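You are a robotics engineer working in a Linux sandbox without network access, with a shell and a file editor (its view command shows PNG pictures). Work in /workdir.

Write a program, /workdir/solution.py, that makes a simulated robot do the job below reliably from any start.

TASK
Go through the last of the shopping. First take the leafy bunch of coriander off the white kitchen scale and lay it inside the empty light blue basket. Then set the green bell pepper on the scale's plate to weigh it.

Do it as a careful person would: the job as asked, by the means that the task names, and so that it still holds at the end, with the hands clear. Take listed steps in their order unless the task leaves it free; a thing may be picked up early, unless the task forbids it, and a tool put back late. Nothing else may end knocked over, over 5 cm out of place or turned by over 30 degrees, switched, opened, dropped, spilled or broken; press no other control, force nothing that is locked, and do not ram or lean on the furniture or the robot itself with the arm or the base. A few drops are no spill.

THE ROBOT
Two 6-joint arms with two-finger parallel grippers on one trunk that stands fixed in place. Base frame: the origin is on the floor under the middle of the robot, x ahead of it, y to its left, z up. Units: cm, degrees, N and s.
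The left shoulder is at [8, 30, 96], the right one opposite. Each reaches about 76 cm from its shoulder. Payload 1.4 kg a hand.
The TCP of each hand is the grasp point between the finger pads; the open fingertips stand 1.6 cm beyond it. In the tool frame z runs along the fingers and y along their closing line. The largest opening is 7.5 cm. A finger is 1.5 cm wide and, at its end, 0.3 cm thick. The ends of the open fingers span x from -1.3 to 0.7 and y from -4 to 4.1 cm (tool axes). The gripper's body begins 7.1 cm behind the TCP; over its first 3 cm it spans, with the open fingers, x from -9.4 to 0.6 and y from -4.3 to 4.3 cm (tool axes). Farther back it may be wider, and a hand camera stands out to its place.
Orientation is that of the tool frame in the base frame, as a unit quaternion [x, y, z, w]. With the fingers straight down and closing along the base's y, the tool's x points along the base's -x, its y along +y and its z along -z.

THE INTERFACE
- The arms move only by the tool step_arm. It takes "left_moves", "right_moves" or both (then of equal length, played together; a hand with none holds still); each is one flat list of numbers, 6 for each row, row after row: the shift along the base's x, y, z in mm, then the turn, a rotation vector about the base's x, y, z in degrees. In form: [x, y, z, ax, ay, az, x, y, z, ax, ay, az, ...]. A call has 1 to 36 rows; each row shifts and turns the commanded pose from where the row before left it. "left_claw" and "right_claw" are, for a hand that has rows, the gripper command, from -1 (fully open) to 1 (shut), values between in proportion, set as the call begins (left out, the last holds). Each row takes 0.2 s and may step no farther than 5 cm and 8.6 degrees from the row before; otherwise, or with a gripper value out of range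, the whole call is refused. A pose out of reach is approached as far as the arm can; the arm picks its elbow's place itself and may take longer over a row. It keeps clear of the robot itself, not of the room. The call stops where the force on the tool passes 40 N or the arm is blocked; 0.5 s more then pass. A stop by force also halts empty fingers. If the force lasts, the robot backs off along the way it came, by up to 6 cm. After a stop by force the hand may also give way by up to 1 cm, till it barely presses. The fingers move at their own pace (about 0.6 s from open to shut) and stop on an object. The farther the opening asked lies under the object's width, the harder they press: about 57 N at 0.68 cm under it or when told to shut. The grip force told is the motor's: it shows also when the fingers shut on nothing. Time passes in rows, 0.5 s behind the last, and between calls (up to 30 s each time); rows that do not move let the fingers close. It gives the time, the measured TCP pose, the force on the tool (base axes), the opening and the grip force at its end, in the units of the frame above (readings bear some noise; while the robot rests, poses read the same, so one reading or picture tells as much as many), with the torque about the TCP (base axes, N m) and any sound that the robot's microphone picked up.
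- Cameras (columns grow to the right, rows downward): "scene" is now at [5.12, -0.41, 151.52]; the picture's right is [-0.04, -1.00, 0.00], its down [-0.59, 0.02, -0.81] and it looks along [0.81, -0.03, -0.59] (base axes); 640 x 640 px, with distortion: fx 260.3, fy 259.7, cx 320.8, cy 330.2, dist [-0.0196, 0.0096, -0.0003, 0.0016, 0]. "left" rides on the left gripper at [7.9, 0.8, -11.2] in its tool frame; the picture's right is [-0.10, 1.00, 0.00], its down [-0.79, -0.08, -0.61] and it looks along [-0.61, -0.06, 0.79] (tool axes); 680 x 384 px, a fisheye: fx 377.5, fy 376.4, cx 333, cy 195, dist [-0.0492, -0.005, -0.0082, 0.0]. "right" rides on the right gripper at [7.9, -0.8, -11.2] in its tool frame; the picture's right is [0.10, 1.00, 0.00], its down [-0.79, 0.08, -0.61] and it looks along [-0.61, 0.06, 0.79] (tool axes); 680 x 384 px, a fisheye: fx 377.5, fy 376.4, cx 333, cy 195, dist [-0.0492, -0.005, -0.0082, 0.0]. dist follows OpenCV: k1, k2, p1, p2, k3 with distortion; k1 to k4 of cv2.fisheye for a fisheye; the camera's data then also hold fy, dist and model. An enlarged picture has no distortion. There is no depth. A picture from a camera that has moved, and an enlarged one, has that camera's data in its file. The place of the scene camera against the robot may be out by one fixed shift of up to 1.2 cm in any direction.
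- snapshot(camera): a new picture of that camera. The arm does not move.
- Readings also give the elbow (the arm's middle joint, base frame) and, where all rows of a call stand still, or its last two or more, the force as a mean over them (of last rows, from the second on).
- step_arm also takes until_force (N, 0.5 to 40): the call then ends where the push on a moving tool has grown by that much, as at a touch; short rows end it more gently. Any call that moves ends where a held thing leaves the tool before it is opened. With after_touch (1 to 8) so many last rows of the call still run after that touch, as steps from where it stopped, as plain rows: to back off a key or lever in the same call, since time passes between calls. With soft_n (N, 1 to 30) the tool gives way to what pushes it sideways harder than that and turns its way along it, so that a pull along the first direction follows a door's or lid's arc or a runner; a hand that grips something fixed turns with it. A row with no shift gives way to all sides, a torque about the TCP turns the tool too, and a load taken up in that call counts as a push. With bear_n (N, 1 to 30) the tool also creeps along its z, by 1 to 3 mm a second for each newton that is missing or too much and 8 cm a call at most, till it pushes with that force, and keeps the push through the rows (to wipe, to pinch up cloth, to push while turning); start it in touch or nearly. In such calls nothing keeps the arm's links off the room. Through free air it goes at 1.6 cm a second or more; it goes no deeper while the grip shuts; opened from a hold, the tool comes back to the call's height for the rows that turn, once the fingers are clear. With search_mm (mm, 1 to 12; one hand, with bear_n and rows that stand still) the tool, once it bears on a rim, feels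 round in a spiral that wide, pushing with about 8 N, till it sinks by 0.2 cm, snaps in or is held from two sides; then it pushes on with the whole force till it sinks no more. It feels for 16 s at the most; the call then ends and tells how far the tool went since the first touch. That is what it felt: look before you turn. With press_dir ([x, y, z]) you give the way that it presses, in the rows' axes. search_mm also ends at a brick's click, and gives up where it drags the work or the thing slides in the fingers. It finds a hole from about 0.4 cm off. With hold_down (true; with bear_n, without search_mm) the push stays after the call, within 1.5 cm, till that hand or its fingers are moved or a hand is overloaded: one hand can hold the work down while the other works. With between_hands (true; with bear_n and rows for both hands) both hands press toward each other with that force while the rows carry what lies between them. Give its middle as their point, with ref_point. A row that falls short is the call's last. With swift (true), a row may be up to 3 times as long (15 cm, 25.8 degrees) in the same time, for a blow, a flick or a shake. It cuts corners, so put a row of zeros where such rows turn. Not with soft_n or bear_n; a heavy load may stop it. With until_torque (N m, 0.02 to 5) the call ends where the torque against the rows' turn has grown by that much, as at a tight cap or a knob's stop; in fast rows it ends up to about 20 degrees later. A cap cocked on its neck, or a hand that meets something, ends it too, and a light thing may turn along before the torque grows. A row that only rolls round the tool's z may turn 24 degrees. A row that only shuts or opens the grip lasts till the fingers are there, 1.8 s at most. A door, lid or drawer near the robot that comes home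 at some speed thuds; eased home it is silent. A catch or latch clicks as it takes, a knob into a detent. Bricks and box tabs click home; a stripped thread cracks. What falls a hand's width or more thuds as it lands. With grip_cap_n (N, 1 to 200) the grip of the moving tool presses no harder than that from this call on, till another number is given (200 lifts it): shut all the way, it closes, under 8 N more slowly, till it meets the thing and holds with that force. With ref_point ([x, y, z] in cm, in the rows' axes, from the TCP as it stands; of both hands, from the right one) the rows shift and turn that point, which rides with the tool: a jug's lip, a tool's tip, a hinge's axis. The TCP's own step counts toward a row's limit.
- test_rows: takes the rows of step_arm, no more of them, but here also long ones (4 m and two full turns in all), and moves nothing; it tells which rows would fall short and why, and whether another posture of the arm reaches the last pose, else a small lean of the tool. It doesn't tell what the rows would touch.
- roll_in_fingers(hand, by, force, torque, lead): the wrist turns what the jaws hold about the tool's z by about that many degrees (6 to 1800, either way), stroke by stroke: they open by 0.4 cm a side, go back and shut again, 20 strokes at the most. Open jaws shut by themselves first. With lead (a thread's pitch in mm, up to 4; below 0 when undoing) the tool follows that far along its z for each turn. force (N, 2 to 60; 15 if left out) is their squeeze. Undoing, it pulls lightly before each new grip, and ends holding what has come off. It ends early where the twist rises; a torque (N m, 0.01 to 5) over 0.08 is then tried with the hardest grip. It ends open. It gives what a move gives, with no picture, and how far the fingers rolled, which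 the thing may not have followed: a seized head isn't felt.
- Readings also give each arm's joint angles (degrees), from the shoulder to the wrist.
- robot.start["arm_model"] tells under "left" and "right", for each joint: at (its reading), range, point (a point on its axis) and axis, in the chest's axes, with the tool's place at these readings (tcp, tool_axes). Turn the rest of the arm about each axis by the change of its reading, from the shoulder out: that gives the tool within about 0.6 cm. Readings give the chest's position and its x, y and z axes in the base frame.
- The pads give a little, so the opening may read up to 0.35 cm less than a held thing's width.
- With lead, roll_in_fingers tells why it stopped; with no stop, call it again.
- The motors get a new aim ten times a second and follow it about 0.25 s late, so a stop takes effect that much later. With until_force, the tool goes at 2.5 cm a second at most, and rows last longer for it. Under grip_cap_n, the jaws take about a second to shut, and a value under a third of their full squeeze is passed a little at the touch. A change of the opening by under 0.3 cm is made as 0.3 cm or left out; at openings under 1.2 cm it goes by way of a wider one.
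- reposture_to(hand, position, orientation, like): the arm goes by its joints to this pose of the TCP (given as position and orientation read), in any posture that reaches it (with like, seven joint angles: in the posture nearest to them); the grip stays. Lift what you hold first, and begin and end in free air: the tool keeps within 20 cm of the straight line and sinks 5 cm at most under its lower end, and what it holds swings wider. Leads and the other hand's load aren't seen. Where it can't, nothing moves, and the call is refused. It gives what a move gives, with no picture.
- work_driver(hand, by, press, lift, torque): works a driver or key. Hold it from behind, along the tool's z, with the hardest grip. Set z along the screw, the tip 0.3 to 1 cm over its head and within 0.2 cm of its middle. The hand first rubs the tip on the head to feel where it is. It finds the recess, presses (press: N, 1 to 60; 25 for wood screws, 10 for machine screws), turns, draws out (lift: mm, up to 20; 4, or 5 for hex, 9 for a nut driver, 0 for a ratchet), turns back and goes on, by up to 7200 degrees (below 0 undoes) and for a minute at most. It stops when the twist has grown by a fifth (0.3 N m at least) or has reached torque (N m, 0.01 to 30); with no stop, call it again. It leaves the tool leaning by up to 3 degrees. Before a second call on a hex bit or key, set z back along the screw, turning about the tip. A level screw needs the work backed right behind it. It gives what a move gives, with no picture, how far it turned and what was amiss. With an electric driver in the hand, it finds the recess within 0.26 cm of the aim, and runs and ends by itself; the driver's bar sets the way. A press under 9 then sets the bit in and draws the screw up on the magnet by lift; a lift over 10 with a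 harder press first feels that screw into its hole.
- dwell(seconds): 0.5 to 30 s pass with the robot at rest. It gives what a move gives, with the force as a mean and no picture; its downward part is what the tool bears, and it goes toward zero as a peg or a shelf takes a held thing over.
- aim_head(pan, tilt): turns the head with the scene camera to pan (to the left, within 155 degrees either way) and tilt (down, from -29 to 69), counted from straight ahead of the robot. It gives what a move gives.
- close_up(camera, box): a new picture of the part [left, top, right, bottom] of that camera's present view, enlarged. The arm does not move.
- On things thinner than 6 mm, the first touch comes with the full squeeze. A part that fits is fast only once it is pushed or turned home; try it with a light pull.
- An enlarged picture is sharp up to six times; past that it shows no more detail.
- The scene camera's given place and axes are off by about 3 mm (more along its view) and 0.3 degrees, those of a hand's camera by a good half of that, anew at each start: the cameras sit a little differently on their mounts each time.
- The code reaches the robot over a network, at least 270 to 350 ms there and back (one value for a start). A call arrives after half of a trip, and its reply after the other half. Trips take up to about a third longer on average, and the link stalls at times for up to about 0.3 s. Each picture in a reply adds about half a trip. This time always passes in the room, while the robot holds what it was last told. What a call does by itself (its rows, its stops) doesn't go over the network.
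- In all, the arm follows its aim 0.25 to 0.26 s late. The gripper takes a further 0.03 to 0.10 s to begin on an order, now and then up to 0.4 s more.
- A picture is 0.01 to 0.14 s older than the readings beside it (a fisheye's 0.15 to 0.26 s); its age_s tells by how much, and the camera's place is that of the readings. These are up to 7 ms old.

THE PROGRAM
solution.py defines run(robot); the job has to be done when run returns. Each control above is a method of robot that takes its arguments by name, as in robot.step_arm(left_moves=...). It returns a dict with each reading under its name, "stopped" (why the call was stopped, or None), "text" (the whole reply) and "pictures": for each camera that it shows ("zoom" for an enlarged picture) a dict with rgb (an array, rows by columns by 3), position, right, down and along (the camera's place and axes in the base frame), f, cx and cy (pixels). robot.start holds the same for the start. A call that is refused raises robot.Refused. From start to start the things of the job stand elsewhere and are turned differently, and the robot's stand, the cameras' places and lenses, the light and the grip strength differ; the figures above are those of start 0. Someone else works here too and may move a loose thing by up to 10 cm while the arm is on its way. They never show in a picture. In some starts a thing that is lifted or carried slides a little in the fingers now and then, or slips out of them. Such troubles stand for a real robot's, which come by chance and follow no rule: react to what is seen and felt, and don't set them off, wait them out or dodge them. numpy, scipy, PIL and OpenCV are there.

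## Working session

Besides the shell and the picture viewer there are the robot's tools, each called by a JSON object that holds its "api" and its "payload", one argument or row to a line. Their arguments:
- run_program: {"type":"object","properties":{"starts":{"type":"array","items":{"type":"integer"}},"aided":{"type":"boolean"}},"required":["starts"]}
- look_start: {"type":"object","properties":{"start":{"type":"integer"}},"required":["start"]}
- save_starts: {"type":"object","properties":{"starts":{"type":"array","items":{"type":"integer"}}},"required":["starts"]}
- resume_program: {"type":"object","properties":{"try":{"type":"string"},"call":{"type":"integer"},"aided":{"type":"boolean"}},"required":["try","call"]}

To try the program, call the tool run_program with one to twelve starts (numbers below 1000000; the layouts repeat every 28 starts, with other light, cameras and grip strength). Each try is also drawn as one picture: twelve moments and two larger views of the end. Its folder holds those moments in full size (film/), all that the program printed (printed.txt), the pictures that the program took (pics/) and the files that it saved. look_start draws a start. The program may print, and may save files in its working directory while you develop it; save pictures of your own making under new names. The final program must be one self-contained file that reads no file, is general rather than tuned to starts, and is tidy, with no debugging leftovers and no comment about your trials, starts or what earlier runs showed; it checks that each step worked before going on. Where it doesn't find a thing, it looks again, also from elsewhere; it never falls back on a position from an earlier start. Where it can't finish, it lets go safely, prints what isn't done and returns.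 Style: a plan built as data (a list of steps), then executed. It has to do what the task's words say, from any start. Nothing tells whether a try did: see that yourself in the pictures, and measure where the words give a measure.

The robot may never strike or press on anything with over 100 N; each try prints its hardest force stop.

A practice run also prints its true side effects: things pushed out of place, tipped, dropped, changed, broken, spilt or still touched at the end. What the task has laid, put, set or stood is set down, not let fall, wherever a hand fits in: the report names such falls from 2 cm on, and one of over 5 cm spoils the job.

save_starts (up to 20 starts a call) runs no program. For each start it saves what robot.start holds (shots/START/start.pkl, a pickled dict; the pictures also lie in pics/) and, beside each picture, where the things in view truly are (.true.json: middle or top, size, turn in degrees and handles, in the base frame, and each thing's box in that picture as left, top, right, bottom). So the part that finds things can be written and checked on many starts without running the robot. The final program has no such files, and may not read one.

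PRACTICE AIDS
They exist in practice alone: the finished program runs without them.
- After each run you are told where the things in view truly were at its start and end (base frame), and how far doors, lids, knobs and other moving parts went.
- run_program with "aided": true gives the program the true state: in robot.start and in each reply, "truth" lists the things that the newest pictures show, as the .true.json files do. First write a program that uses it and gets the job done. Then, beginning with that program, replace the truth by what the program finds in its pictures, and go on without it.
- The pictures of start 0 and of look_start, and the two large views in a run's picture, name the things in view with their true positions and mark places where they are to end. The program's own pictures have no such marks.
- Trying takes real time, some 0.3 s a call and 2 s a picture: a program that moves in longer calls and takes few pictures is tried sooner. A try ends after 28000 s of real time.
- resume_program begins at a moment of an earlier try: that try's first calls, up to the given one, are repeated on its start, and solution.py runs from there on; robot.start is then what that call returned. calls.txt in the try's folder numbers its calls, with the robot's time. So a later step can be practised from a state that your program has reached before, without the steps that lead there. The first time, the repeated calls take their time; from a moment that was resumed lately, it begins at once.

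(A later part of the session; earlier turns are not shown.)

View /workdir/view/a.png

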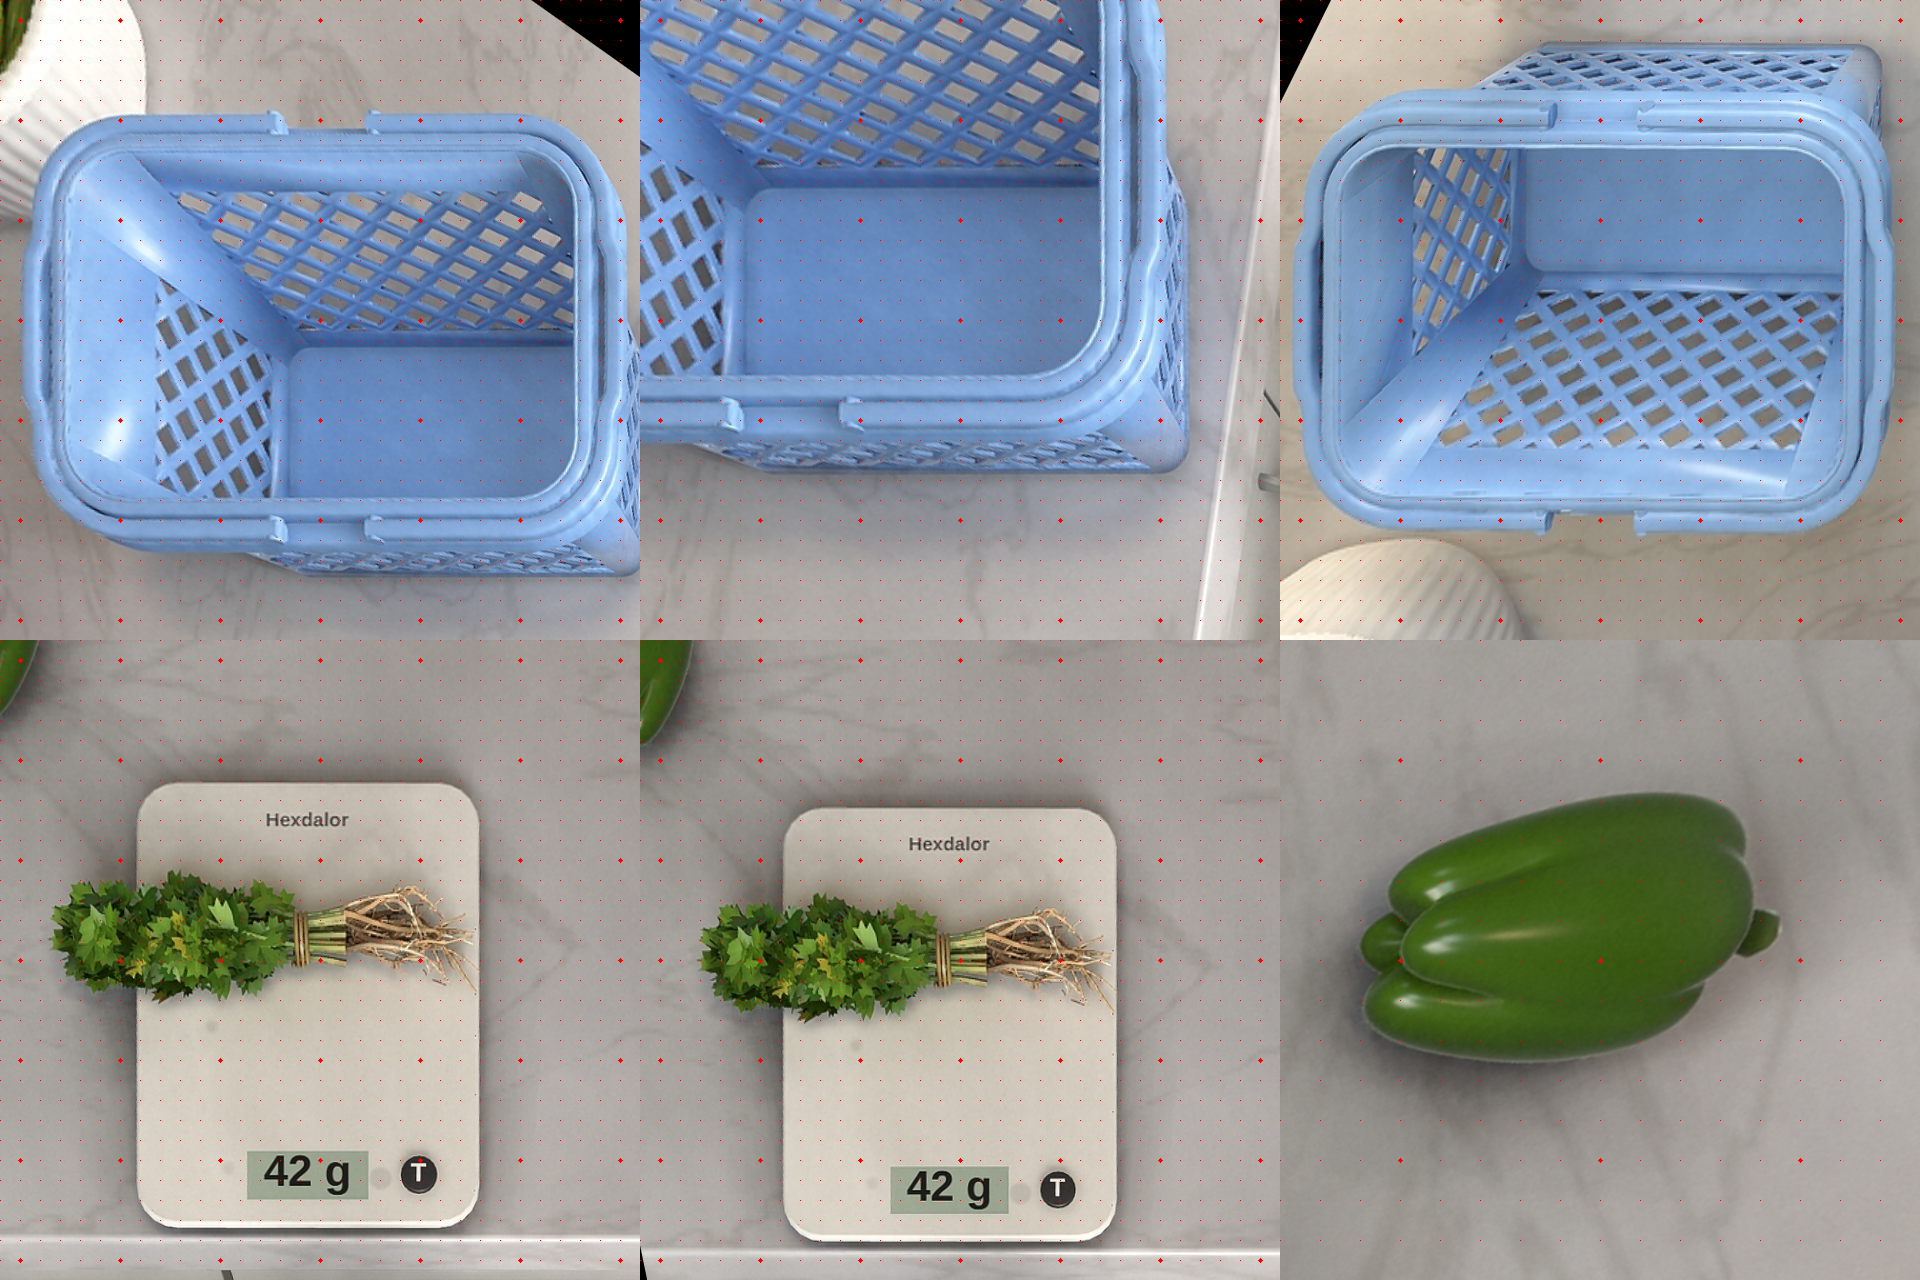

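```bash
mkdir -p /workdir/src; cd /workdir; cat > src/a_head.py <<'E'
"""Lay the coriander from the kitchen scale in the light blue basket, then set the pepper on the scale.

The head camera finds the things by colour and known shape, a search over arm postures picks a
grip that suits both the pick and the place, and the hand's camera guides the last centimetres.
Units are cm, degrees and N in the base frame; a pose is a pair (position, rotation matrix).
"""
from dataclasses import dataclass, replace

import cv2
import numpy as np
from scipy.optimize import least_squares
from scipy.spatial.transform import Rotation

X, Y, Z = np.eye(3)


class Setback(Exception):
    """An attempt went wrong in a way that a fresh look and another attempt may mend."""


def turn(axis, degrees):
    """Rotation matrices about one unit axis, for one angle or an array of angles."""
    k = np.cross(np.eye(3), axis)
    a = np.radians(degrees)[..., None, None]
    return np.eye(3) + np.sin(a) * k + (1 - np.cos(a)) * (k @ k)


def apply(rotation, vector):
    return (rotation @ np.asarray(vector, float)[..., None])[..., 0]


def spread(pose, points):
    """Points given in the frame of a pose (or of many poses), in the base frame."""
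    return pose[0][..., None, :] + points @ np.swapaxes(pose[1], -1, -2)


def over(value, limit):
    return np.maximum(value - limit, 0)


def length(vector):
    return np.sqrt((vector * vector).sum(-1))


E
cat > src/b_arm.py <<'E'
# ---------------------------------------------------------------- the robot's arms

HANDS = {"left": 1, "right": -1}
UPPER_ARM, FOREARM, FOREARM_KINK, WRIST = 26.4, 25.22, 13.76, 7.4
WRIST_TO_TCP = np.array([4.4, 0, 16.63])
OPEN = 7.5
DOWN = turn(Y, 180)
# A posture is (swing, shoulder, elbow, wrist pitch, wrist yaw, roll).
LOWEST = np.array([-100, -40, 22, -80, -70, -113])
HIGHEST = np.array([100, 95, 155, 85, 70, 113])

# Balls (x, y, z, radius) that cover a finger, from its inner face out, and the rest of the hand.
FINGER = np.array([
    [0.25, 0.2, 1.35, 0.25], [-0.85, 0.2, 1.35, 0.25], [0.2, 0.45, 0, 0.5], [-1.9, 0.45, 0, 0.5],
    [-0.1, 0.8, -2, 0.85], [-3.4, 0.8, -2, 0.8], [-0.5, 1.2, -4, 1.2], [-3, 1.2, -4, 1.2],
    [-5.6, 1.1, -4.2, 1.1], [-0.6, 2.2, -6.3, 1.3], [-3.2, 2.2, -6.3, 1.3], [-5.8, 2.2, -6.4, 1.3],
    [-8.3, 2.3, -6.5, 1.3]])
PALM = np.array([[x, y, -8.2, 1.3] for x in (-8.3, -4.4, -0.5) for y in (-3.2, 0, 3.2)])
HOUSING = np.array([
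    [-4.4, 0, -11.5, 3.1], [-4.4, 0, -14.5, 3.1], [-4.4, 0, -17.5, 3.5], [-8, 1, -10.8, 1.7],
    [-8, -1, -10.8, 1.7], [0.5, 0, -12.6, 0.9], [3, 0, -12.6, 1], [5.5, 0, -12.6, 1.2], [8.9, 0, -12.5, 2.3]])
TIPS = slice(0, 8)
IN_SIGHT = slice(0, 2 * len(FINGER) + len(PALM))


def arm_root(hand):
    return np.array([6.0, 30.0 * HANDS[hand], 96.0])


def arm_frame(hand, posture):
    """The tool's pose and the joints (shoulder, elbow, wrist, wrist motor) for postures."""
    swing, shoulder, elbow, pitch, yaw, roll = np.moveaxis(np.asarray(posture, float), -1, 0)
    plane = turn(Z, swing)
    wrist = plane @ turn(Y, shoulder + elbow + pitch - 180)
    joints = [arm_root(hand) + 2 * plane[..., 0]]
    joints.append(joints[-1] + UPPER_ARM * (plane @ turn(Y, shoulder))[..., 2])
    joints.append(joints[-1] + FOREARM * (plane @ turn(Y, shoulder + elbow - FOREARM_KINK))[..., 2])
    centre = joints[-1] - WRIST * wrist[..., 2]
    rotation = wrist @ turn(X, yaw) @ DOWN @ turn(Z, roll)
    return (centre + rotation @ WRIST_TO_TCP, rotation), joints + [centre + 4.5 * wrist[..., 0]]


def pose_of(hand, posture):
    return arm_frame(hand, posture)[0]


def posture_of(hand, pose):
    """The posture for tool poses, and how many cm the arm could still stretch (below 0: out of reach)."""
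    position, rotation = pose
    centre = position - rotation @ WRIST_TO_TCP - arm_root(hand)
    swing = np.degrees(np.arctan2(centre[..., 1], centre[..., 0]))
    tool = turn(Z, -swing) @ rotation
    tilt = np.arctan2(tool[..., 0, 2], -tool[..., 2, 2])
    yaw = np.arcsin(np.clip(tool[..., 1, 2], -1, 1))
    unrolled = np.stack([-np.cos(tilt), 0 * tilt, -np.sin(tilt)], -1)
    roll = np.arctan2(-(unrolled * tool[..., 1]).sum(-1), (unrolled * tool[..., 0]).sum(-1))
    out = length(centre[..., :2]) - 2 - WRIST * np.sin(tilt)
    up = centre[..., 2] + WRIST * np.cos(tilt)
    span = np.hypot(out, up)
    bend = np.arccos(np.clip((span ** 2 - UPPER_ARM ** 2 - FOREARM ** 2) / (2 * UPPER_ARM * FOREARM), -1, 1))
    shoulder = np.arctan2(out, up) - np.arctan2(FOREARM * np.sin(bend), UPPER_ARM + FOREARM * np.cos(bend))
    elbow = bend + np.radians(FOREARM_KINK)
    angles = np.degrees(np.stack([shoulder, elbow, np.pi - tilt - shoulder - elbow, yaw, roll], -1))
    return np.concatenate([swing[..., None], angles], -1), UPPER_ARM + FOREARM - span


def beyond_limits(posture, spare=0.0):
    return over(posture, HIGHEST - spare) + over(-posture, -LOWEST - spare)


def nearest_posture(hand, pose):
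    """The posture that reaches the pose's position with the tool leaning outward no more than it must."""
    position, rotation = pose
    outward = (position - arm_root(hand)) * [1, 1, 0]
    leans = np.arange(0, 70, 0.5)
    postures, slack = posture_of(hand, (position, turn(np.cross(outward, Z) / length(outward), leans) @ rotation))
    cost = beyond_limits(postures).sum(-1) + 10 * over(0, slack) + 0.01 * leans
    return np.clip(postures[np.argmin(cost)], LOWEST, HIGHEST)


def hand_balls(gap):
    """Balls that cover a hand, in the tool frame, the fingertips first."""
    finger = FINGER + [0, gap / 2, 0, 0]
    fingers = np.stack([finger, finger * [1, -1, 1, 1]], 1).reshape(-1, 4)
    return np.vstack([fingers, PALM, HOUSING])


def arm_balls(hand, posture, gap):
    """Centres and radii of balls that cover the hand and its arm."""
    pose, (shoulder, elbow, wrist, motor) = arm_frame(hand, posture)
    balls = hand_balls(gap)
    links = ([motor] + [wrist + (elbow - wrist) * k / 5 for k in range(6)]
             + [elbow + (shoulder - elbow) * k / 4 for k in range(1, 5)])
    radii = np.r_[balls[:, 3], 3.8, 5, np.full(len(links) - 2, 4.5)]
    return np.concatenate([spread(pose, balls[:, :3]), np.stack(links, -2)], -2), radii


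E
cat > src/c_things.py <<'E'
# ---------------------------------------------------------------- the things

COUNTER = 86.0
PLATE = COUNTER + 1.8
BASKET_FLOOR = COUNTER + 0.4
BASKET_DEPTH = 13.0
SCALE_HALF = np.array([11.0, 8.5])
PLATE_MIDDLE = np.array([1.8, 0, 1.8])
TARE_BUTTON = np.array([-8.6, -5.5, 1.8])


def rings(*sections):
    """Points on circles round the x axis, each given as (x, radius)."""
    a = np.linspace(0, 2 * np.pi, 16, endpoint=False)
    return np.vstack([np.c_[np.full(len(a), x), r * np.cos(a), r * np.sin(a)] for x, r in sections])


def rounded_rectangle(half_length, half_width, radius, z):
    a = np.radians(np.arange(7.5, 360, 15))
    corners = np.sign(np.c_[np.cos(a), np.sin(a)]) * [half_length - radius, half_width - radius]
    return np.c_[corners + radius * np.c_[np.cos(a), np.sin(a)], np.full(len(a), z)]


@dataclass(eq=False)
class Kind:
    """What a thing looks like, in its own frame: x runs along it, toward the roots or the stalk."""
    name: str
    outline: np.ndarray = None     # points whose hull is its coloured part
    balls: np.ndarray = None       # balls (x, y, z, radius) that cover it
    height: float = 0.0            # of its frame over what it lies on
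    width: float = 0.0             # between the fingers
    hold: tuple = (0.0, 0.0)       # the stretch along it that may be gripped
    squeeze: float = 0.0


CORIANDER = Kind(
    "coriander", rings((-10.2, 0.9), (-9.3, 2.1), (-6, 2.6), (-2, 2.5), (0.8, 1.9), (1.7, 1.1)),
    np.array([[-7.9, 0, 0, 1.8], [-5, 0, 0, 1.8], [-2, 0, 0, 1.8], [1, 0, 0, 1.5], [3.5, 0, 0, 1.2],
              [6, 0, 0, 1.3], [8.4, 0, 0, 1.3]]),
    height=1.8, width=4.0, hold=(-4.0, 1.0), squeeze=15)
PEPPER = Kind(
    "pepper", rings((-4.4, 1.3), (-3.7, 2.1), (-1.5, 2.6), (1.2, 2.8), (2.8, 2.5), (3.8, 1.5)),
    np.array([[-2.2, 0, 0, 2.3], [-0.4, 0, 0, 2.6], [1.3, 0, 0, 2.6]]),
    height=2.6, width=5.4, hold=(-0.6, 0.8), squeeze=20)
BASKET = Kind(
    "basket", np.vstack([rounded_rectangle(14.7, 10.4, 5, z) for z in (12.1, 13)]
                        + [rounded_rectangle(11.2, 7.3, 1.7, 0.2)]))
SCALE = Kind("scale", np.vstack([rounded_rectangle(*SCALE_HALF, 2, z) for z in (0, 1.8)]))


@dataclass(eq=False)
class Thing:
    kind: Kind
    centre: np.ndarray
    yaw: float

    @property
    def pose(self):
        return self.centre, turn(Z, self.yaw)

    def local(self, points):
        return (points - self.centre) @ self.pose[1]

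    def point(self, local):
        return self.centre + self.pose[1] @ local

    def balls(self):
        return spread(self.pose, self.kind.balls[:, :3]), self.kind.balls[:, 3]

    def distance(self, points):
        """From points to the thing's surface."""
        p = self.local(points)
        if self.kind is BASKET:
            rise = np.clip(p[..., 2] / BASKET_DEPTH, 0, 1)
            side = rectangle_distance(p, 10.95 + 2 * rise, 7.05 + 1.9 * rise, 1.8 + 1.3 * rise)
            wall = np.hypot(side, over(p[..., 2], BASKET_DEPTH - 0.2)) - 0.2
            rim = np.hypot(side - 1.3, p[..., 2] - BASKET_DEPTH + 0.6) - 0.7
            return np.minimum(wall, rim)
        if self.kind is SCALE:
            return length(p - TARE_BUTTON) - 1.5
        ends = self.kind.balls[[0, -1], 0]
        p[..., 0] -= np.clip(p[..., 0], *ends)
        return length(p) - self.kind.balls[:, 3].max()


def rectangle_distance(points, half_length, half_width, radius=0.0):
    """Signed distance in x and y to a rounded rectangle, below 0 inside."""
    u, v = np.abs(points[..., 0]) - half_length + radius, np.abs(points[..., 1]) - half_width + radius
    return np.hypot(over(u, 0), over(v, 0)) + np.minimum(np.maximum(u, v), 0) - radius


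class Room:
    """What is known of the counter and the things on it."""

    def __init__(self):
        self.things = {}

    def ground(self, points):
        """Height of what lies under points: the counter, the scale or the basket's floor."""
        level = np.full(points.shape[:-1], COUNTER)
        if SCALE in self.things:
            outside = rectangle_distance(self.things[SCALE].local(points), *SCALE_HALF)
            level = np.maximum(level, PLATE - over(outside, 0.5))
        if BASKET in self.things:
            outside = rectangle_distance(self.things[BASKET].local(points), 11, 7)
            level = np.maximum(level, BASKET_FLOOR - over(outside, 0))
        return level

    def clearance(self, points, but=None):
        """From points to the nearest thing that must not be touched."""
        gaps = [thing.distance(points) for kind, thing in self.things.items() if kind is not but]
        return np.min(gaps + [np.full(points.shape[:-1], 50.0)], 0)


E
cat > src/d_plan.py <<'E'
# ---------------------------------------------------------------- choosing grips and ways

def search(cost, ranges, count=3000, rounds=14):
    """The parameters within the ranges that cost least, by sampling ever closer round the best."""
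    random = np.random.default_rng(0)
    low, high = np.array(ranges, float).T
    samples = random.uniform(low, high, (count, len(low)))
    best, best_cost = samples[:0], np.zeros(0)
    for k in range(rounds):
        best, best_cost = np.vstack([best, samples]), np.r_[best_cost, cost(*samples.T)]
        keep = np.argsort(best_cost)[:max(40 - 3 * k, 4)]
        best, best_cost = best[keep], best_cost[keep]
        parents = best[random.integers(len(best), size=count // 6)]
        samples = np.clip(parents + random.normal(size=parents.shape) * (high - low) * 0.12 * 0.8 ** k, low, high)
    return best_cost[0], best[0]


def posture_cost(room, hand, pose, gap, kind):
    """How ill the arm stands at tool poses: near its limits, or near things other than the one it handles."""
    posture, slack = posture_of(hand, pose)
    cost = ((beyond_limits(posture) ** 2).sum(-1) + (over(np.abs(posture[..., 5]), 103) / 8) ** 2
            + (over(posture[..., 3], 80) / 6) ** 2 + (posture[..., 4] / 50) ** 2
            + (over(1.5, slack) / 1.2) ** 2 + 60 * over(0.3, slack))
    centres, radii = arm_balls(hand, posture, gap)
    clear = room.clearance(centres, but=kind) - radii
    above = (centres[..., 2] - room.ground(centres) - radii)[..., TIPS.stop:].min(-1)
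    nearest = np.minimum(clear.min(-1), above + 0.5)
    return cost + (over(3, nearest) / 1.2) ** 2 + 12 * over(1, nearest)


def opening_for(kind):
    return min(kind.width + 2.8, OPEN)


def tip_height(room, pose, gap):
    """How high the lower fingertip is over what lies under it."""
    tips = hand_balls(gap)[TIPS]
    centres = spread(pose, tips[:, :3])
    return (centres[..., 2] - tips[:, 3] - room.ground(centres)).min(-1)


def pick_pose(room, thing, facing, skew, lean, bank, along):
    """The tool's pose to grip a thing, and the thing's pose in the tool frame once the fingers have shut.

    The tool faces either end, is skewed about the vertical, leans along the thing and banks round it.
    """
    kind = thing.kind
    held = turn(Z, facing) @ turn(X, bank) @ turn(Y, lean) @ DOWN
    rotation = turn(Z, thing.yaw + skew) @ held
    along = np.asarray(along)[..., None]
    core = thing.centre + along * thing.pose[1][:, 0]
    inward = -rotation[..., 2]
    lacking = 0.35 - tip_height(room, (core, rotation), opening_for(kind))
    back = np.maximum(lacking / np.maximum(inward[..., 2], 0.2), -0.3)
    position = core + back[..., None] * inward
    in_tool = np.swapaxes(held, -1, -2)
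    return (position, rotation), (back[..., None] * Z - along * in_tool[..., 0], in_tool), back


def pick_cost(room, hand, thing, facing, skew, lean, bank, along):
    pose, grip, back = pick_pose(room, thing, facing, skew, lean, bank, along)
    cost = (posture_cost(room, hand, pose, opening_for(thing.kind), thing.kind)
            + (skew / 15) ** 2 + (lean / 35) ** 2 + (bank / 20) ** 2 + (over(back, 0.4) / 0.4) ** 2
            + (along / 4) ** 2)
    return cost, pose, grip


def place_pose(room, kind, grip, spot, yaw, bank, slope):
    """The tool's pose to lay a gripped thing on a spot, the thing's balls there and the height it is let go at."""
    lying = turn(Z, yaw) @ turn(Y, slope) @ turn(X, bank)
    rotation = lying @ np.swapaxes(grip[1], -1, -2)
    position = spot - apply(rotation, grip[0])
    balls = spread((spot, lying), kind.balls[:, :3])
    rest = (room.ground(balls) + kind.balls[:, 3] - balls[..., 2]).max(-1)
    rise = np.maximum(rest, 0.2 - tip_height(room, (position, rotation), kind.width + 1.0))
    fall = spot[..., 2] + rise - room.ground(spot) - kind.height
    lift = rise[..., None] * Z
    return (position + lift, rotation), balls + lift[..., None, :], fall


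def place_cost(room, hand, kind, grip, spot, yaw, bank, slope):
    pose, balls, fall = place_pose(room, kind, grip, spot, yaw, bank, slope)
    clear = (room.clearance(balls, but=kind) - kind.balls[:, 3]).min(-1)
    rolls = 60 if kind is CORIANDER else 10
    cost = (posture_cost(room, hand, pose, kind.width + 1.0, kind) + (fall / 0.7) ** 2
            + (bank / rolls) ** 2 + (slope / 6) ** 2 + (over(1.2, clear) / 0.5) ** 2)
    return cost, pose


E
cat > build.py <<'E'
import glob
src=''.join(open(f).read() for f in sorted(glob.glob('/workdir/src/*.py'))).rstrip()+'\n'
open('/workdir/core.py','w').write(src)
E
cat > layouts.py <<'E'
import json,numpy as np
def truth(i):
    T={}
    for c in ['scene','left','right']:
        for t in json.load(open(f'/workdir/shots/{i}/pics/000_{c}.true.json'))['things']: T.setdefault(t['name'],t)
    return T
def room_from(C,T):
    r=C.Room()
    cen=lambda t: np.array(t.get('centre',t.get('top')),float)
    for n,k in [('coriander bunch',C.CORIANDER),('green pepper',C.PEPPER)]:
        if n in T: r.things[k]=C.Thing(k,cen(T[n]),T[n]['yaw'])
    if 'blue basket' in T: r.things[C.BASKET]=C.Thing(C.BASKET,np.r_[cen(T['blue basket'])[:2],86],T['blue basket']['yaw'])
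    if 'kitchen scale pan' in T:
        t=T['kitchen scale pan'];a=np.radians(t['yaw']+90)
        r.things[C.SCALE]=C.Thing(C.SCALE,np.r_[cen(t)[:2]-1.8*np.array([np.cos(a),np.sin(a)]),86],t['yaw']+90)
    return r
IDS=[i for i in range(28) if i!=21]
E
cat > feas.py <<'E'
import core as C, lib0, time, sys
from core import *
from layouts import *
np.set_printoptions(precision=1,suppress=True,linewidth=200)
q=np.array([20,30,70,40,25,60.]);p=pose_of('left',q);p0=lib0.fk('left',q);print(np.abs(p[0]-p0[0]).max(),np.abs(p[1]-p0[1]).max(),posture_of('left',p))
for i in IDS:
    room=room_from(C,truth(i));th=room.things[CORIANDER];b=room.things[BASKET];t0=time.time();res=[]
    for hand in HANDS:
        for facing in(0,180):
            for end in(0,180):
                def cost(skew,lean,bank,along,u,v,dy,b2,sl,parts=False):
                    c1,pose,grip=pick_cost(room,hand,th,facing,skew,lean,bank,along)
                    spot=spread(b.pose,np.stack([u,v,0*u],-1))
                    c2,pose2=place_cost(room,hand,CORIANDER,grip,spot,b.yaw+end+dy,b2,sl)
                    return (c1,c2,posture_of(hand,pose)[1],posture_of(hand,pose2)[1]) if parts else c1+c2
                c,x=search(cost,[(-30,30),(-55,55),(-30,30),CORIANDER.hold,(-1.5,1.5),(-4,4),(-20,20),(-60,60),(-10,10)])
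                res.append((c,hand,facing,end,x,np.array(cost(*x[:,None],parts=True)).ravel()))
    r=min(res,key=lambda r:r[0]);print(i,'%.1f'%r[0],*r[1:],'%.1fs'%(time.time()-t0))
E
python3 build.py; python3 feas.py
```

```text
0.0037261070572611743 3.885780586188048e-16 (array([20., 30., 70., 40., 25., 60.]), np.float64(6.089704122516068))
0 4.5 right 0 180 [ 6.3  6.1 10.   0.4  0.3 -2.4 -4.   6.7 -1.7] [3.4 1.1 0.6 2.9] 3.0s
1 16.4 right 0 180 [ 5.1  6.8 22.5  1.   0.4 -3.3 -5.7  1.8 -1.8] [14.6  1.8  0.3  2.9] 2.3s
2 24.8 left 0 180 [ 12.  -43.3   3.4  -3.2   0.6  -3.1  11.1  29.6   2. ] [ 3.6 21.2  1.2  0.7] 2.4s
3 0.7 right 180 180 [-0.2 -2.3 -3.2 -0.7 -0.2  0.  -1.3 -2.2 -0.2] [0.1 0.6 1.5 2.1] 2.3s
4 1.8 right 0 0 [  4.7   0.9   7.6   0.5  -0.1  -0.8   0.5 -13.1  -1. ] [1.2 0.6 1.  4.6] 2.3s
5 8.6 right 0 0 [ 8.5  4.1 16.4 -0.7 -0.   2.  -1.9 -3.8  2.2] [8.  0.6 0.4 5.3] 2.5s
6 17.3 right 0 0 [11.6  6.  22.6  1.  -0.4  2.7 -3.7 -4.  -2.5] [15.5  1.8  0.3  3.1] 2.2s
7 2.8 right 0 180 [18.6  3.6  1.8  0.3  0.2 -0.1 -0.1 -1.  -0.8] [2.1 0.7 1.4 6.3] 2.2s
8 16.9 right 0 180 [11.5  8.5 22.2  0.2  0.3 -2.3 -3.6 -7.8 -1. ] [15.7  1.2  0.3  8.7] 2.2s
9 17.8 left 0 0 [-10.1  20.1   7.4  -2.2  -0.8   1.1  18.5  27.8   0.1] [ 3.7 14.1  2.5  0.3] 2.2s
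10 2.0 left 0 180 [ 2.3  2.9  4.  -0.3 -0.2 -2.4  0.5 21.  -0.1] [0.2 1.8 7.  1.2] 2.2s
11 8.7 right 0 180 [ 11.5   6.5  15.    0.2   0.3  -0.3  -0.1 -13.2  -2.1] [7.7 1.  0.3 8.5] 2.3s
12 24.5 left 0 0 [ 11.3 -45.    6.8  -3.3  -0.3  -0.3  -7.9  -7.3  -3.3] [ 4.2 20.4  1.8  1.4] 2.2s
13 31.1 right 180 180 [-30.  -55.   -6.    0.4  -0.4   1.7   2.7 -16.7  -1.4] [ 8.3 22.7  1.3  9.2] 2.3s
14 1.0 right 0 180 [ 7.7  2.5  1.8 -0.4  0.2 -1.8 -1.1 11.3 -0. ] [0.4 0.7 2.7 6.9] 2.4s
15 2.2 right 0 180 [ 6.   0.7  8.6  0.6  0.3 -0.5  0.1 -5.1 -0.3] [1.6 0.5 0.9 5.2] 2.3s
16 1.8 right 0 0 [ 11.4   2.2   4.6   0.3  -0.   -0.9   1.1 -10.5  -0.9] [1.1 0.7 1.3 5.5] 2.3s
17 15.3 left 0 0 [-10.5  27.6  -2.5  -3.5   0.3  -1.1 -20.  -29.4  -6.6] [ 3.5 11.8  2.3  2. ] 2.3s
18 10.8 right 180 0 [-13.3 -41.4  -7.9  -4.   -1.3   1.4 -20.   16.3  -4.8] [ 5.   5.9  0.5 19.1] 2.2s
19 30.7 right 180 180 [-23.7 -54.3  -8.6   0.9  -0.6   0.  -14.6  -2.1  -2.3] [ 7.3 23.4  0.4 10. ] 2.3s
20 23.1 left 0 0 [ 13.5 -41.1   4.2  -2.7  -0.7  -0.8  -8.6 -17.5   1. ] [ 3.3 19.8  1.7  1.8] 2.4s
22 31.7 left 180 0 [ 5.1 16.2 -7.9 -2.3  0.4 -2.  14.3 60.   6.2] [ 3.1 28.6  1.1  1.7] 2.6s
23 5.1 right 0 180 [ 7.6  3.5 11.9 -0.5 -0.  -1.8  0.8  2.2 -0.4] [4.5 0.6 0.5 4.7] 2.5s
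24 23.7 left 0 180 [  7.6 -43.8   2.3  -2.4   0.5   1.4  -7.5 -23.8   0.2] [ 3.  20.7  2.9  1.2] 2.5s
25 10.8 left 0 180 [-12.   12.5   4.   -3.6  -0.1  -2.1  20.   29.7   7.7] [2.2 8.6 1.2 0.3] 2.4s
26 4.0 right 0 180 [15.4  7.4  7.8 -0.   0.3 -1.  -1.2 -0.5 -1.2] [3.3 0.8 0.8 8.4] 2.4s
27 10.4 right 0 0 [ 14.1   8.9  14.7   0.2  -0.4   0.1  -0.  -14.8  -2.9] [ 9.   1.5  0.3 10.7] 2.4s
```

```bash
cd /workdir; python3 - <<'E'
import re
s=open('src/d_plan.py').read()
s=s.replace('''        samples = np.clip(parents + random.normal(size=parents.shape) * (high - low) * 0.12 * 0.8 ** k, low, high)
''','''        step = random.normal(size=parents.shape) * (random.random(parents.shape) < 3 / len(low))
        step *= (high - low) * 0.2 * 0.15 ** (k / rounds)
        mix = (best[random.integers(len(best), size=len(parents))] - parents) * (random.random(parents.shape) < 0.2)
        samples = np.clip(parents + step + mix, low, high)
''').replace("[:max(40 - 3 * k, 4)]","[:4 + 36 * (rounds - k) // rounds]")
open('src/d_plan.py','w').write(s)
E
cat > feas2.py <<'E'
import core as C, time, sys
from core import *
from layouts import *
np.set_printoptions(precision=1,suppress=True,linewidth=200)
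def unsteady(room,spot,yaw):
    feet=spread((spot,turn(Z,yaw)),np.array([[-6,2,0],[-6,-2,0],[3,2,0],[3,-2,0.]]))
    g=room.ground(feet);sc=room.things[SCALE]
    return 10*np.ptp(g,axis=-1)+5*over(sc.centre[0]-11,feet[...,0].min(-1))
for i in [0,1,2,5,6,8,9,11,12,13,17,18,19,20,22,24,25,27]:
    room=room_from(C,truth(i));th=room.things[CORIANDER];b=room.things[BASKET];t0=time.time();res=[]
    for h1,h2 in [('left','right'),('left','left'),('right','right')]:
        def cost(f1,skew,lean,bank,along,x,y,yaw,b1,f2,lean2,along2,end,u,v,dy,b2,parts=False):
            c1,pose,grip=pick_cost(room,h1,th,180*np.round(f1),skew,lean,bank,along)
            spot=np.stack([x,y,0*x],-1);spot[:,2]=room.ground(spot)+1.8
            c2,_=place_cost(room,h1,CORIANDER,grip,spot,yaw,b1,0*b1);c2=c2+unsteady(room,spot,yaw)
            t2=Thing(CORIANDER,spot,yaw)
            c3,pose,grip=pick_cost(room,h2,t2,180*np.round(f2),0*x,lean2,0*x,along2)
            spot=spread(b.pose,np.stack([u,v,0*u],-1))
            c4,pose2=place_cost(room,h2,CORIANDER,grip,spot,b.yaw+180*np.round(end)+dy,b2,0*x)
            return (c1,c2,c3,c4) if parts else c1+c2+c3+c4
        c,x=search(cost,[(0,1),(-30,30),(-55,55),(-30,30),CORIANDER.hold,(35,65),(-25,25),(-200,200),(-30,30),(0,1),(-30,30),CORIANDER.hold,(0,1),(-1.5,1.5),(-4,4),(-20,20),(-60,60)],rounds=40)
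        res.append((c,h1,h2,x[1:9],np.array(cost(*x[:,None],parts=True)).ravel()))
    r=min(res,key=lambda r:r[0]);print(i,'%.1f'%r[0],*r[1:],np.array([r[0] for r in res]),'%.1fs'%(time.time()-t0))
for i in IDS:
    room=room_from(C,truth(i));th=room.things[PEPPER];b=room.things[SCALE];del room.things[CORIANDER];res=[]
    for hand in HANDS:
        def cost(f,skew,lean,bank,along,u,v,yaw,b2,parts=False):
            c1,pose,grip=pick_cost(room,hand,th,180*np.round(f),skew,lean,bank,along)
            spot=spread(b.pose,np.stack([u+1.8,v,0*u],-1))
            c2,pose2=place_cost(room,hand,PEPPER,grip,spot,yaw,b2,0*b2);c2=c2+u*u+v*v
            return (c1,c2,posture_of(hand,pose)[1],posture_of(hand,pose2)[1]) if parts else c1+c2
        c,x=search(cost,[(0,1),(-25,25),(-65,65),(-60,60),PEPPER.hold,(-1.5,1.5),(-1.5,1.5),(-200,200),(-20,20)],rounds=25)
        res.append((c,hand,x[1:],np.array(cost(*x[:,None],parts=True)).ravel()))
    r=min(res,key=lambda r:r[0]);print('pepper',i,'%.1f'%r[0],*r[1:])
E
sed -i 's/core = thing.centre + along \* thing.pose\[1\]\[:, 0\]/core = thing.centre + along * thing.pose[1][..., 0]/' src/d_plan.py; python3 build.py; python3 feas2.py
```

```text
0 2.3 right right [ -6.2 -33.8  -3.7   0.8  45.8 -18.2 185.    3.9] [1.5 0.1 0.  0.6] [  2.8 286.1   2.3] 4.4s
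1 5.6 left right [ 11.5 -45.3   5.4  -1.1  52.4 -17.3 -51.    2.1] [3.1 0.  0.9 1.6] [  5.6 361.5   6.5] 5.4s
2 25.9 left right [  8.8 -44.8   5.3  -2.8  47.7 -25.  -68.2  12. ] [ 3.5 17.1  2.9  2.4] [25.9 42.8 48.5] 4.2s
5 6.0 right right [-15.4 -41.4  -3.7  -4.   47.    0.8 148.3  -8.9] [4.4 0.6 0.2 0.9] [ 6.3 44.2  6. ] 5.4s
6 4.3 left right [  3.9 -24.2   3.6  -0.2  49.2  -7.1   4.3 -14.9] [0.9 0.2 1.6 1.6] [ 4.3 38.1  7.2] 6.8s
8 5.5 right right [ -8.  -46.6  -5.9   0.3  47.9  -8.1 200.   12.9] [2.8 0.7 0.9 1.1] [ 6.  40.8  5.5] 5.5s
9 24.9 left left [  0.    0.6  -1.9  -0.   52.6  11.3 -93.9   0. ] [ 0.   0.   2.  22.8] [31.1 24.9 28.4] 4.5s
11 3.5 left right [  -4.3    9.1   -2.5   -1.4   44.     2.5 -146.3    4.9] [0.5 0.1 0.6 2.3] [ 3.5 44.2  4.9] 4.3s
12 35.3 left right [  5.9 -36.6   8.8  -0.9  49.  -25.  -89.9  30. ] [ 3.2  3.5  3.8 24.9] [ 35.3  43.4 219.6] 4.8s
13 28.3 left right [  9.  -39.3   5.8  -0.3  53.3   9.7  26.8 -14.9] [ 2.5  0.8  4.7 20.3] [28.3 42.5 66.1] 5.9s
17 4.4 left right [  0.8 -26.2   3.1  -0.6  44.4 -15.4 -86.8  11.3] [0.9 0.1 0.1 3.3] [ 4.4 23.5 68.4] 5.4s
18 0.7 left right [  -2.5    2.    -0.5   -0.    40.8   -6.9 -135.8    2.8] [0.  0.  0.  0.6] [ 0.7 39.3  3.3] 6.0s
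19 3.9 left right [ 10.1 -39.3   4.7  -0.6  52.8  -6.1 -41.3  -9.3] [2.4 0.  0.4 1. ] [ 3.9 44.3 13. ] 5.3s
20 27.2 left left [ 10.6 -33.9   5.7  -0.1  58.8  18.8 -17.8  -0.4] [ 2.3  0.   1.7 23.2] [40.7 27.2 88.3] 5.2s
22 34.2 left right [   8.6  -32.2    7.5    0.1   49.6   -4.8 -102.6   22.1] [ 2.6  2.9  3.8 24.9] [34.2 42.9 39.8] 6.2s
24 4.7 left right [  -0.    -0.1   -1.6    0.    46.8    3.9 -140.7    0.1] [0.  0.  1.6 3.1] [  4.7  26.3 159.4] 5.9s
25 23.8 left right [  0.6   7.2  -1.   -0.5  47.5  16.7  48.9 -13. ] [ 0.1  0.5  2.6 20.7] [23.8 25.  30.5] 4.4s
27 0.8 left right [ 0.4 -9.3  1.  -0.3 43.5 -6.3 10.4 -9.3] [0.1 0.  0.2 0.5] [ 0.8 30.9  4.5] 5.2s
pepper 0 1.1 left [ -0.6 -33.1  -4.7  -0.6  -0.1   0.  -24.   -0.5] [1.1 0.  3.4 1.4]
pepper 1 21.9 left [ 25.  -55.7  30.3  -0.6   0.    0.  -48.8  -2.8] [21.5  0.4  0.3 11.4]
pepper 2 1.4 left [  2.2 -23.4  16.7  -0.6   0.    0.  -47.6   0. ] [1.4 0.  1.3 4.2]
pepper 3 0.9 right [  2.8  -3.2 -17.3  -0.3   0.    0.  104.4  -0.1] [0.9 0.  1.2 9.4]
pepper 4 1.8 left [ -1.5 -40.7  -4.5  -0.6  -0.1   0.1 -32.3  -0.5] [1.8 0.  7.2 1.4]
pepper 5 10.5 left [ -6.9 -55.4 -24.6   0.8   0.   -0.  163.1  -2.9] [10.2  0.3  0.3 12.7]
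pepper 6 0.4 left [ -0.2 -21.1  -2.2  -0.6  -0.    0.  -14.1  -0.3] [0.4 0.  7.9 1.4]
pepper 7 0.6 left [  0.1 -25.6   1.   -0.5  -0.   -0.  -38.9   0.1] [ 0.6  0.   1.4 10. ]
pepper 8 1.0 left [ -0.1 -35.3  -0.9  -0.6   0.    0.  -24.    0. ] [1.  0.  1.4 7.1]
pepper 9 2.1 left [  6.1 -32.4  17.1   0.7   0.   -0.  138.8  -0. ] [ 2.1  0.   1.2 11.5]
pepper 10 9.7 left [ 25.  -50.8  23.   -0.6  -0.   -0.  158.6   2.2] [ 9.6  0.2  0.3 24. ]
pepper 11 0.5 left [  0.3 -21.3   3.6   0.6  -0.    0.  136.1  -0.4] [0.5 0.  6.  1.4]
pepper 12 1.0 left [  0.5 -34.5   2.3  -0.6   0.   -0.  -14.2  -0.1] [1.  0.  1.4 6.4]
pepper 13 2.6 left [ -4.6 -41.6 -17.3  -0.6  -0.   -0.   -2.9   0.8] [2.5 0.  1.2 8.1]
pepper 14 1.1 left [  0.9 -29.   10.8  -0.6  -0.    0.  -67.    0.6] [1.1 0.  1.5 1.4]
pepper 15 1.5 right [  0.8 -42.    4.4  -0.6   0.    0.   18.5  -0. ] [ 1.5  0.   1.4 10.7]
pepper 16 0.5 left [ -0.1 -23.6  -0.3   0.6  -0.    0.  144.1   0. ] [0.5 0.  3.6 1.4]
pepper 17 0.2 left [ -0.1 -15.9   1.    0.2   0.   -0.  171.6   0.1] [0.2 0.  1.4 3.4]
pepper 18 0.0 left [ 0.  -0.1  0.3 -0.  -0.  -0.  80.5  0. ] [0.  0.  6.5 2.7]
pepper 19 0.7 left [  -1.9   -1.3   16.3   -0.2   -0.     0.  -125.     1.5] [0.7 0.  1.4 1.5]
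pepper 20 3.0 left [  7.5 -42.5  17.9   0.8   0.    0.  148.1   0.7] [ 3.   0.   1.2 11.2]
pepper 22 1.5 left [  -1.4  -35.6  -11.9    0.8   -0.     0.  -179.7    0.1] [1.5 0.  1.4 6.2]
pepper 23 1.0 left [ -0.2 -33.3  -1.1   0.8  -0.    0.  148.1   0.2] [0.9 0.  7.6 1.4]
pepper 24 3.3 left [ 10.6 -39.8  18.5  -0.6  -0.   -0.  -28.7  -0.4] [ 3.3  0.   1.1 15.8]
pepper 25 1.1 left [ -1.6 -29.9 -10.5  -0.6   0.   -0.   -1.3   0.1] [1.1 0.  1.4 8.1]
pepper 26 0.0 left [-0.1 -0.2  2.   0.   0.   0.  40.3 -0.3] [0.  0.  2.2 1.9]
pepper 27 1.4 left [  1.9 -27.   16.    0.8  -0.    0.  122.5  -0. ] [ 1.4  0.   1.3 10.9]
```

```bash
cd /workdir; python3 - <<'E'
s=open('src/b_arm.py').read()
s=s.replace('''    [-8, -1, -10.8, 1.7], [0.5, 0, -12.6, 0.9], [3, 0, -12.6, 1], [5.5, 0, -12.6, 1.2], [8.9, 0, -12.5, 2.3]])''','''    [-8, -1, -10.8, 1.7], [0, 0, -12.5, 0.7], [1.8, 0, -12.4, 0.7], [3.6, 0, -12.4, 0.8], [5.4, 0, -12.3, 0.8],
    [8.6, 0.8, -12.2, 1.6], [8.6, -0.8, -12.2, 1.6]])''')
open('src/b_arm.py','w').write(s)
s=open('src/c_things.py').read()
s=s.replace("hold=(-4.0, 1.0)","hold=(-7.0, 7.0)")
open('src/c_things.py','w').write(s)
s=open('src/d_plan.py').read()
s=s.replace("(along / 4) ** 2","(along / 5) ** 2").replace("(fall / 0.7) ** 2","(fall / 0.8) ** 2 + 10 * over(fall, 1.6)").replace("(slope / 6) ** 2","(slope / 10) ** 2")
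s=s.replace("(over(3, nearest) / 1.2) ** 2 + 12 * over(1, nearest)","(over(2.8, nearest) / 1.0) ** 2 + 12 * over(1, nearest)")
open('src/d_plan.py','w').write(s)
E
cat > feas3.py <<'E'
import core as C, time, sys
from core import *
from layouts import *
np.set_printoptions(precision=1,suppress=True,linewidth=200)
# best place in the basket with a free choice of grip
for i in [1,2,9,12,13,17,20,22,24,25]:
    room=room_from(C,truth(i));th=room.things[CORIANDER];b=room.things[BASKET]
    for hand in HANDS:
      res=[]
      for f in (0,180):
       for end in (0,180):
        def cost(lean,along,u,v,dy,b2,sl,parts=False):
            _,grip,_=pick_pose(room,th,f,0*lean,lean,0*lean,along)
            spot=spread(b.pose,np.stack([u,v,0*u],-1))
            c2,pose2=place_cost(room,hand,CORIANDER,grip,spot,b.yaw+end+dy,b2,sl)
            if parts:
                q,s=posture_of(hand,pose2);ce,r=arm_balls(hand,q,5);cl=(room.clearance(ce,CORIANDER)-r)[0]
                return np.r_[s,place_pose(room,CORIANDER,grip,spot,b.yaw+end+dy,b2,sl)[2],cl.min(),cl.argmin()],q[0]
            return c2+(along/5)**2+(lean/35)**2
        c,x=search(cost,[(-55,55),CORIANDER.hold,(-2,2),(-4,4),(-40,40),(-60,60),(-20,20)],rounds=20)
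        res.append((c,f,x,*cost(*x[:,None],parts=True)))
      r=min(res,key=lambda r:r[0])
      if r[0]<15 or hand=='right': print(i,hand,'%.1f'%r[0],*r[1:])
E
python3 build.py; python3 feas3.py
```

```text
1 right 0.6 0 [  1.5  -0.3   0.   -1.7  -0.  -13.8  -0.9] [ 1.4  0.4  2.2 24. ] [ -5.8  58.   40.9  67.3   0.8 -95.4]
2 right 1.7 180 [ 1.3 -0.4 -0.3 -2.2 -1.2 22.5  1.5] [ 1.1  0.7  1.9 18. ] [ 21.8  60.5  37.9  59.1  -0.7 -87.7]
9 right 2.3 180 [-24.6  -4.5  -0.4  -1.6   1.3 -14.2   4. ] [ 1.3  0.1  2.  44. ] [15.2 59.9 39.1 49.8  6.4 17.4]
12 right 3.7 180 [-36.8  -5.2   0.6   1.   13.7 -18.9   5.1] [ 1.3  0.2  1.8 44. ] [15.4 62.6 40.  32.   0.5 26.5]
13 right 4.2 180 [-44.2  -6.    0.6   0.3  15.6 -10.2   5.2] [ 1.2  0.3  2.  44. ] [13.2 64.9 38.1 26.7  0.7 12.7]
17 left 7.1 0 [-51.2   5.1  -1.   -0.   20.9  12.7  -4.2] [ 0.5  0.6  1.3 45. ] [-35.4  71.4  29.1  23.2  -1.8  16.5]
17 right 2.5 180 [ -2.3   0.9   0.1  -2.5   2.4 -27.8  -2. ] [ 1.4  0.8  1.8 19. ] [21.4 60.3 40.1 51.8  0.9 88.2]
20 left 11.1 180 [-50.2  -5.6   0.5   0.5 -18.5  10.2  11.8] [ 0.4  1.2  1.  45. ] [-36.7  72.6  27.7  17.1  -0.1 -11.2]
20 right 2.5 180 [-27.2  -4.6   0.4   1.3   3.7 -13.9   3.1] [ 1.3  0.1  1.9 44. ] [17.1 59.8 40.  47.1 -0.7 27.2]
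22 right 4.8 180 [-46.5  -6.1  -0.5   0.7 -11.8  16.8   5.2] [ 1.1  0.3  1.8 18. ] [ 17.5  66.8  37.1  22.5  -3.7 -18.2]
24 right 2.5 180 [-28.1  -5.1  -0.4  -1.6   1.9 -13.    3.9] [ 1.4  0.1  2.  25. ] [14.8 59.7 40.3 45.8  3.8 17.9]
25 left 10.3 0 [17.8 -3.5 -0.3 -1.6 17.9 32.7  3.7] [ 0.4  0.8  0.8 19. ] [-41.2  70.6  28.1  43.    6.2 112.8]
25 right 3.1 0 [-34.7   5.7   0.3   1.2   3.3  12.1  -1.8] [ 1.2  0.2  2.1 25. ] [18.4 61.5 38.6 41.9  4.3 14.3]
```

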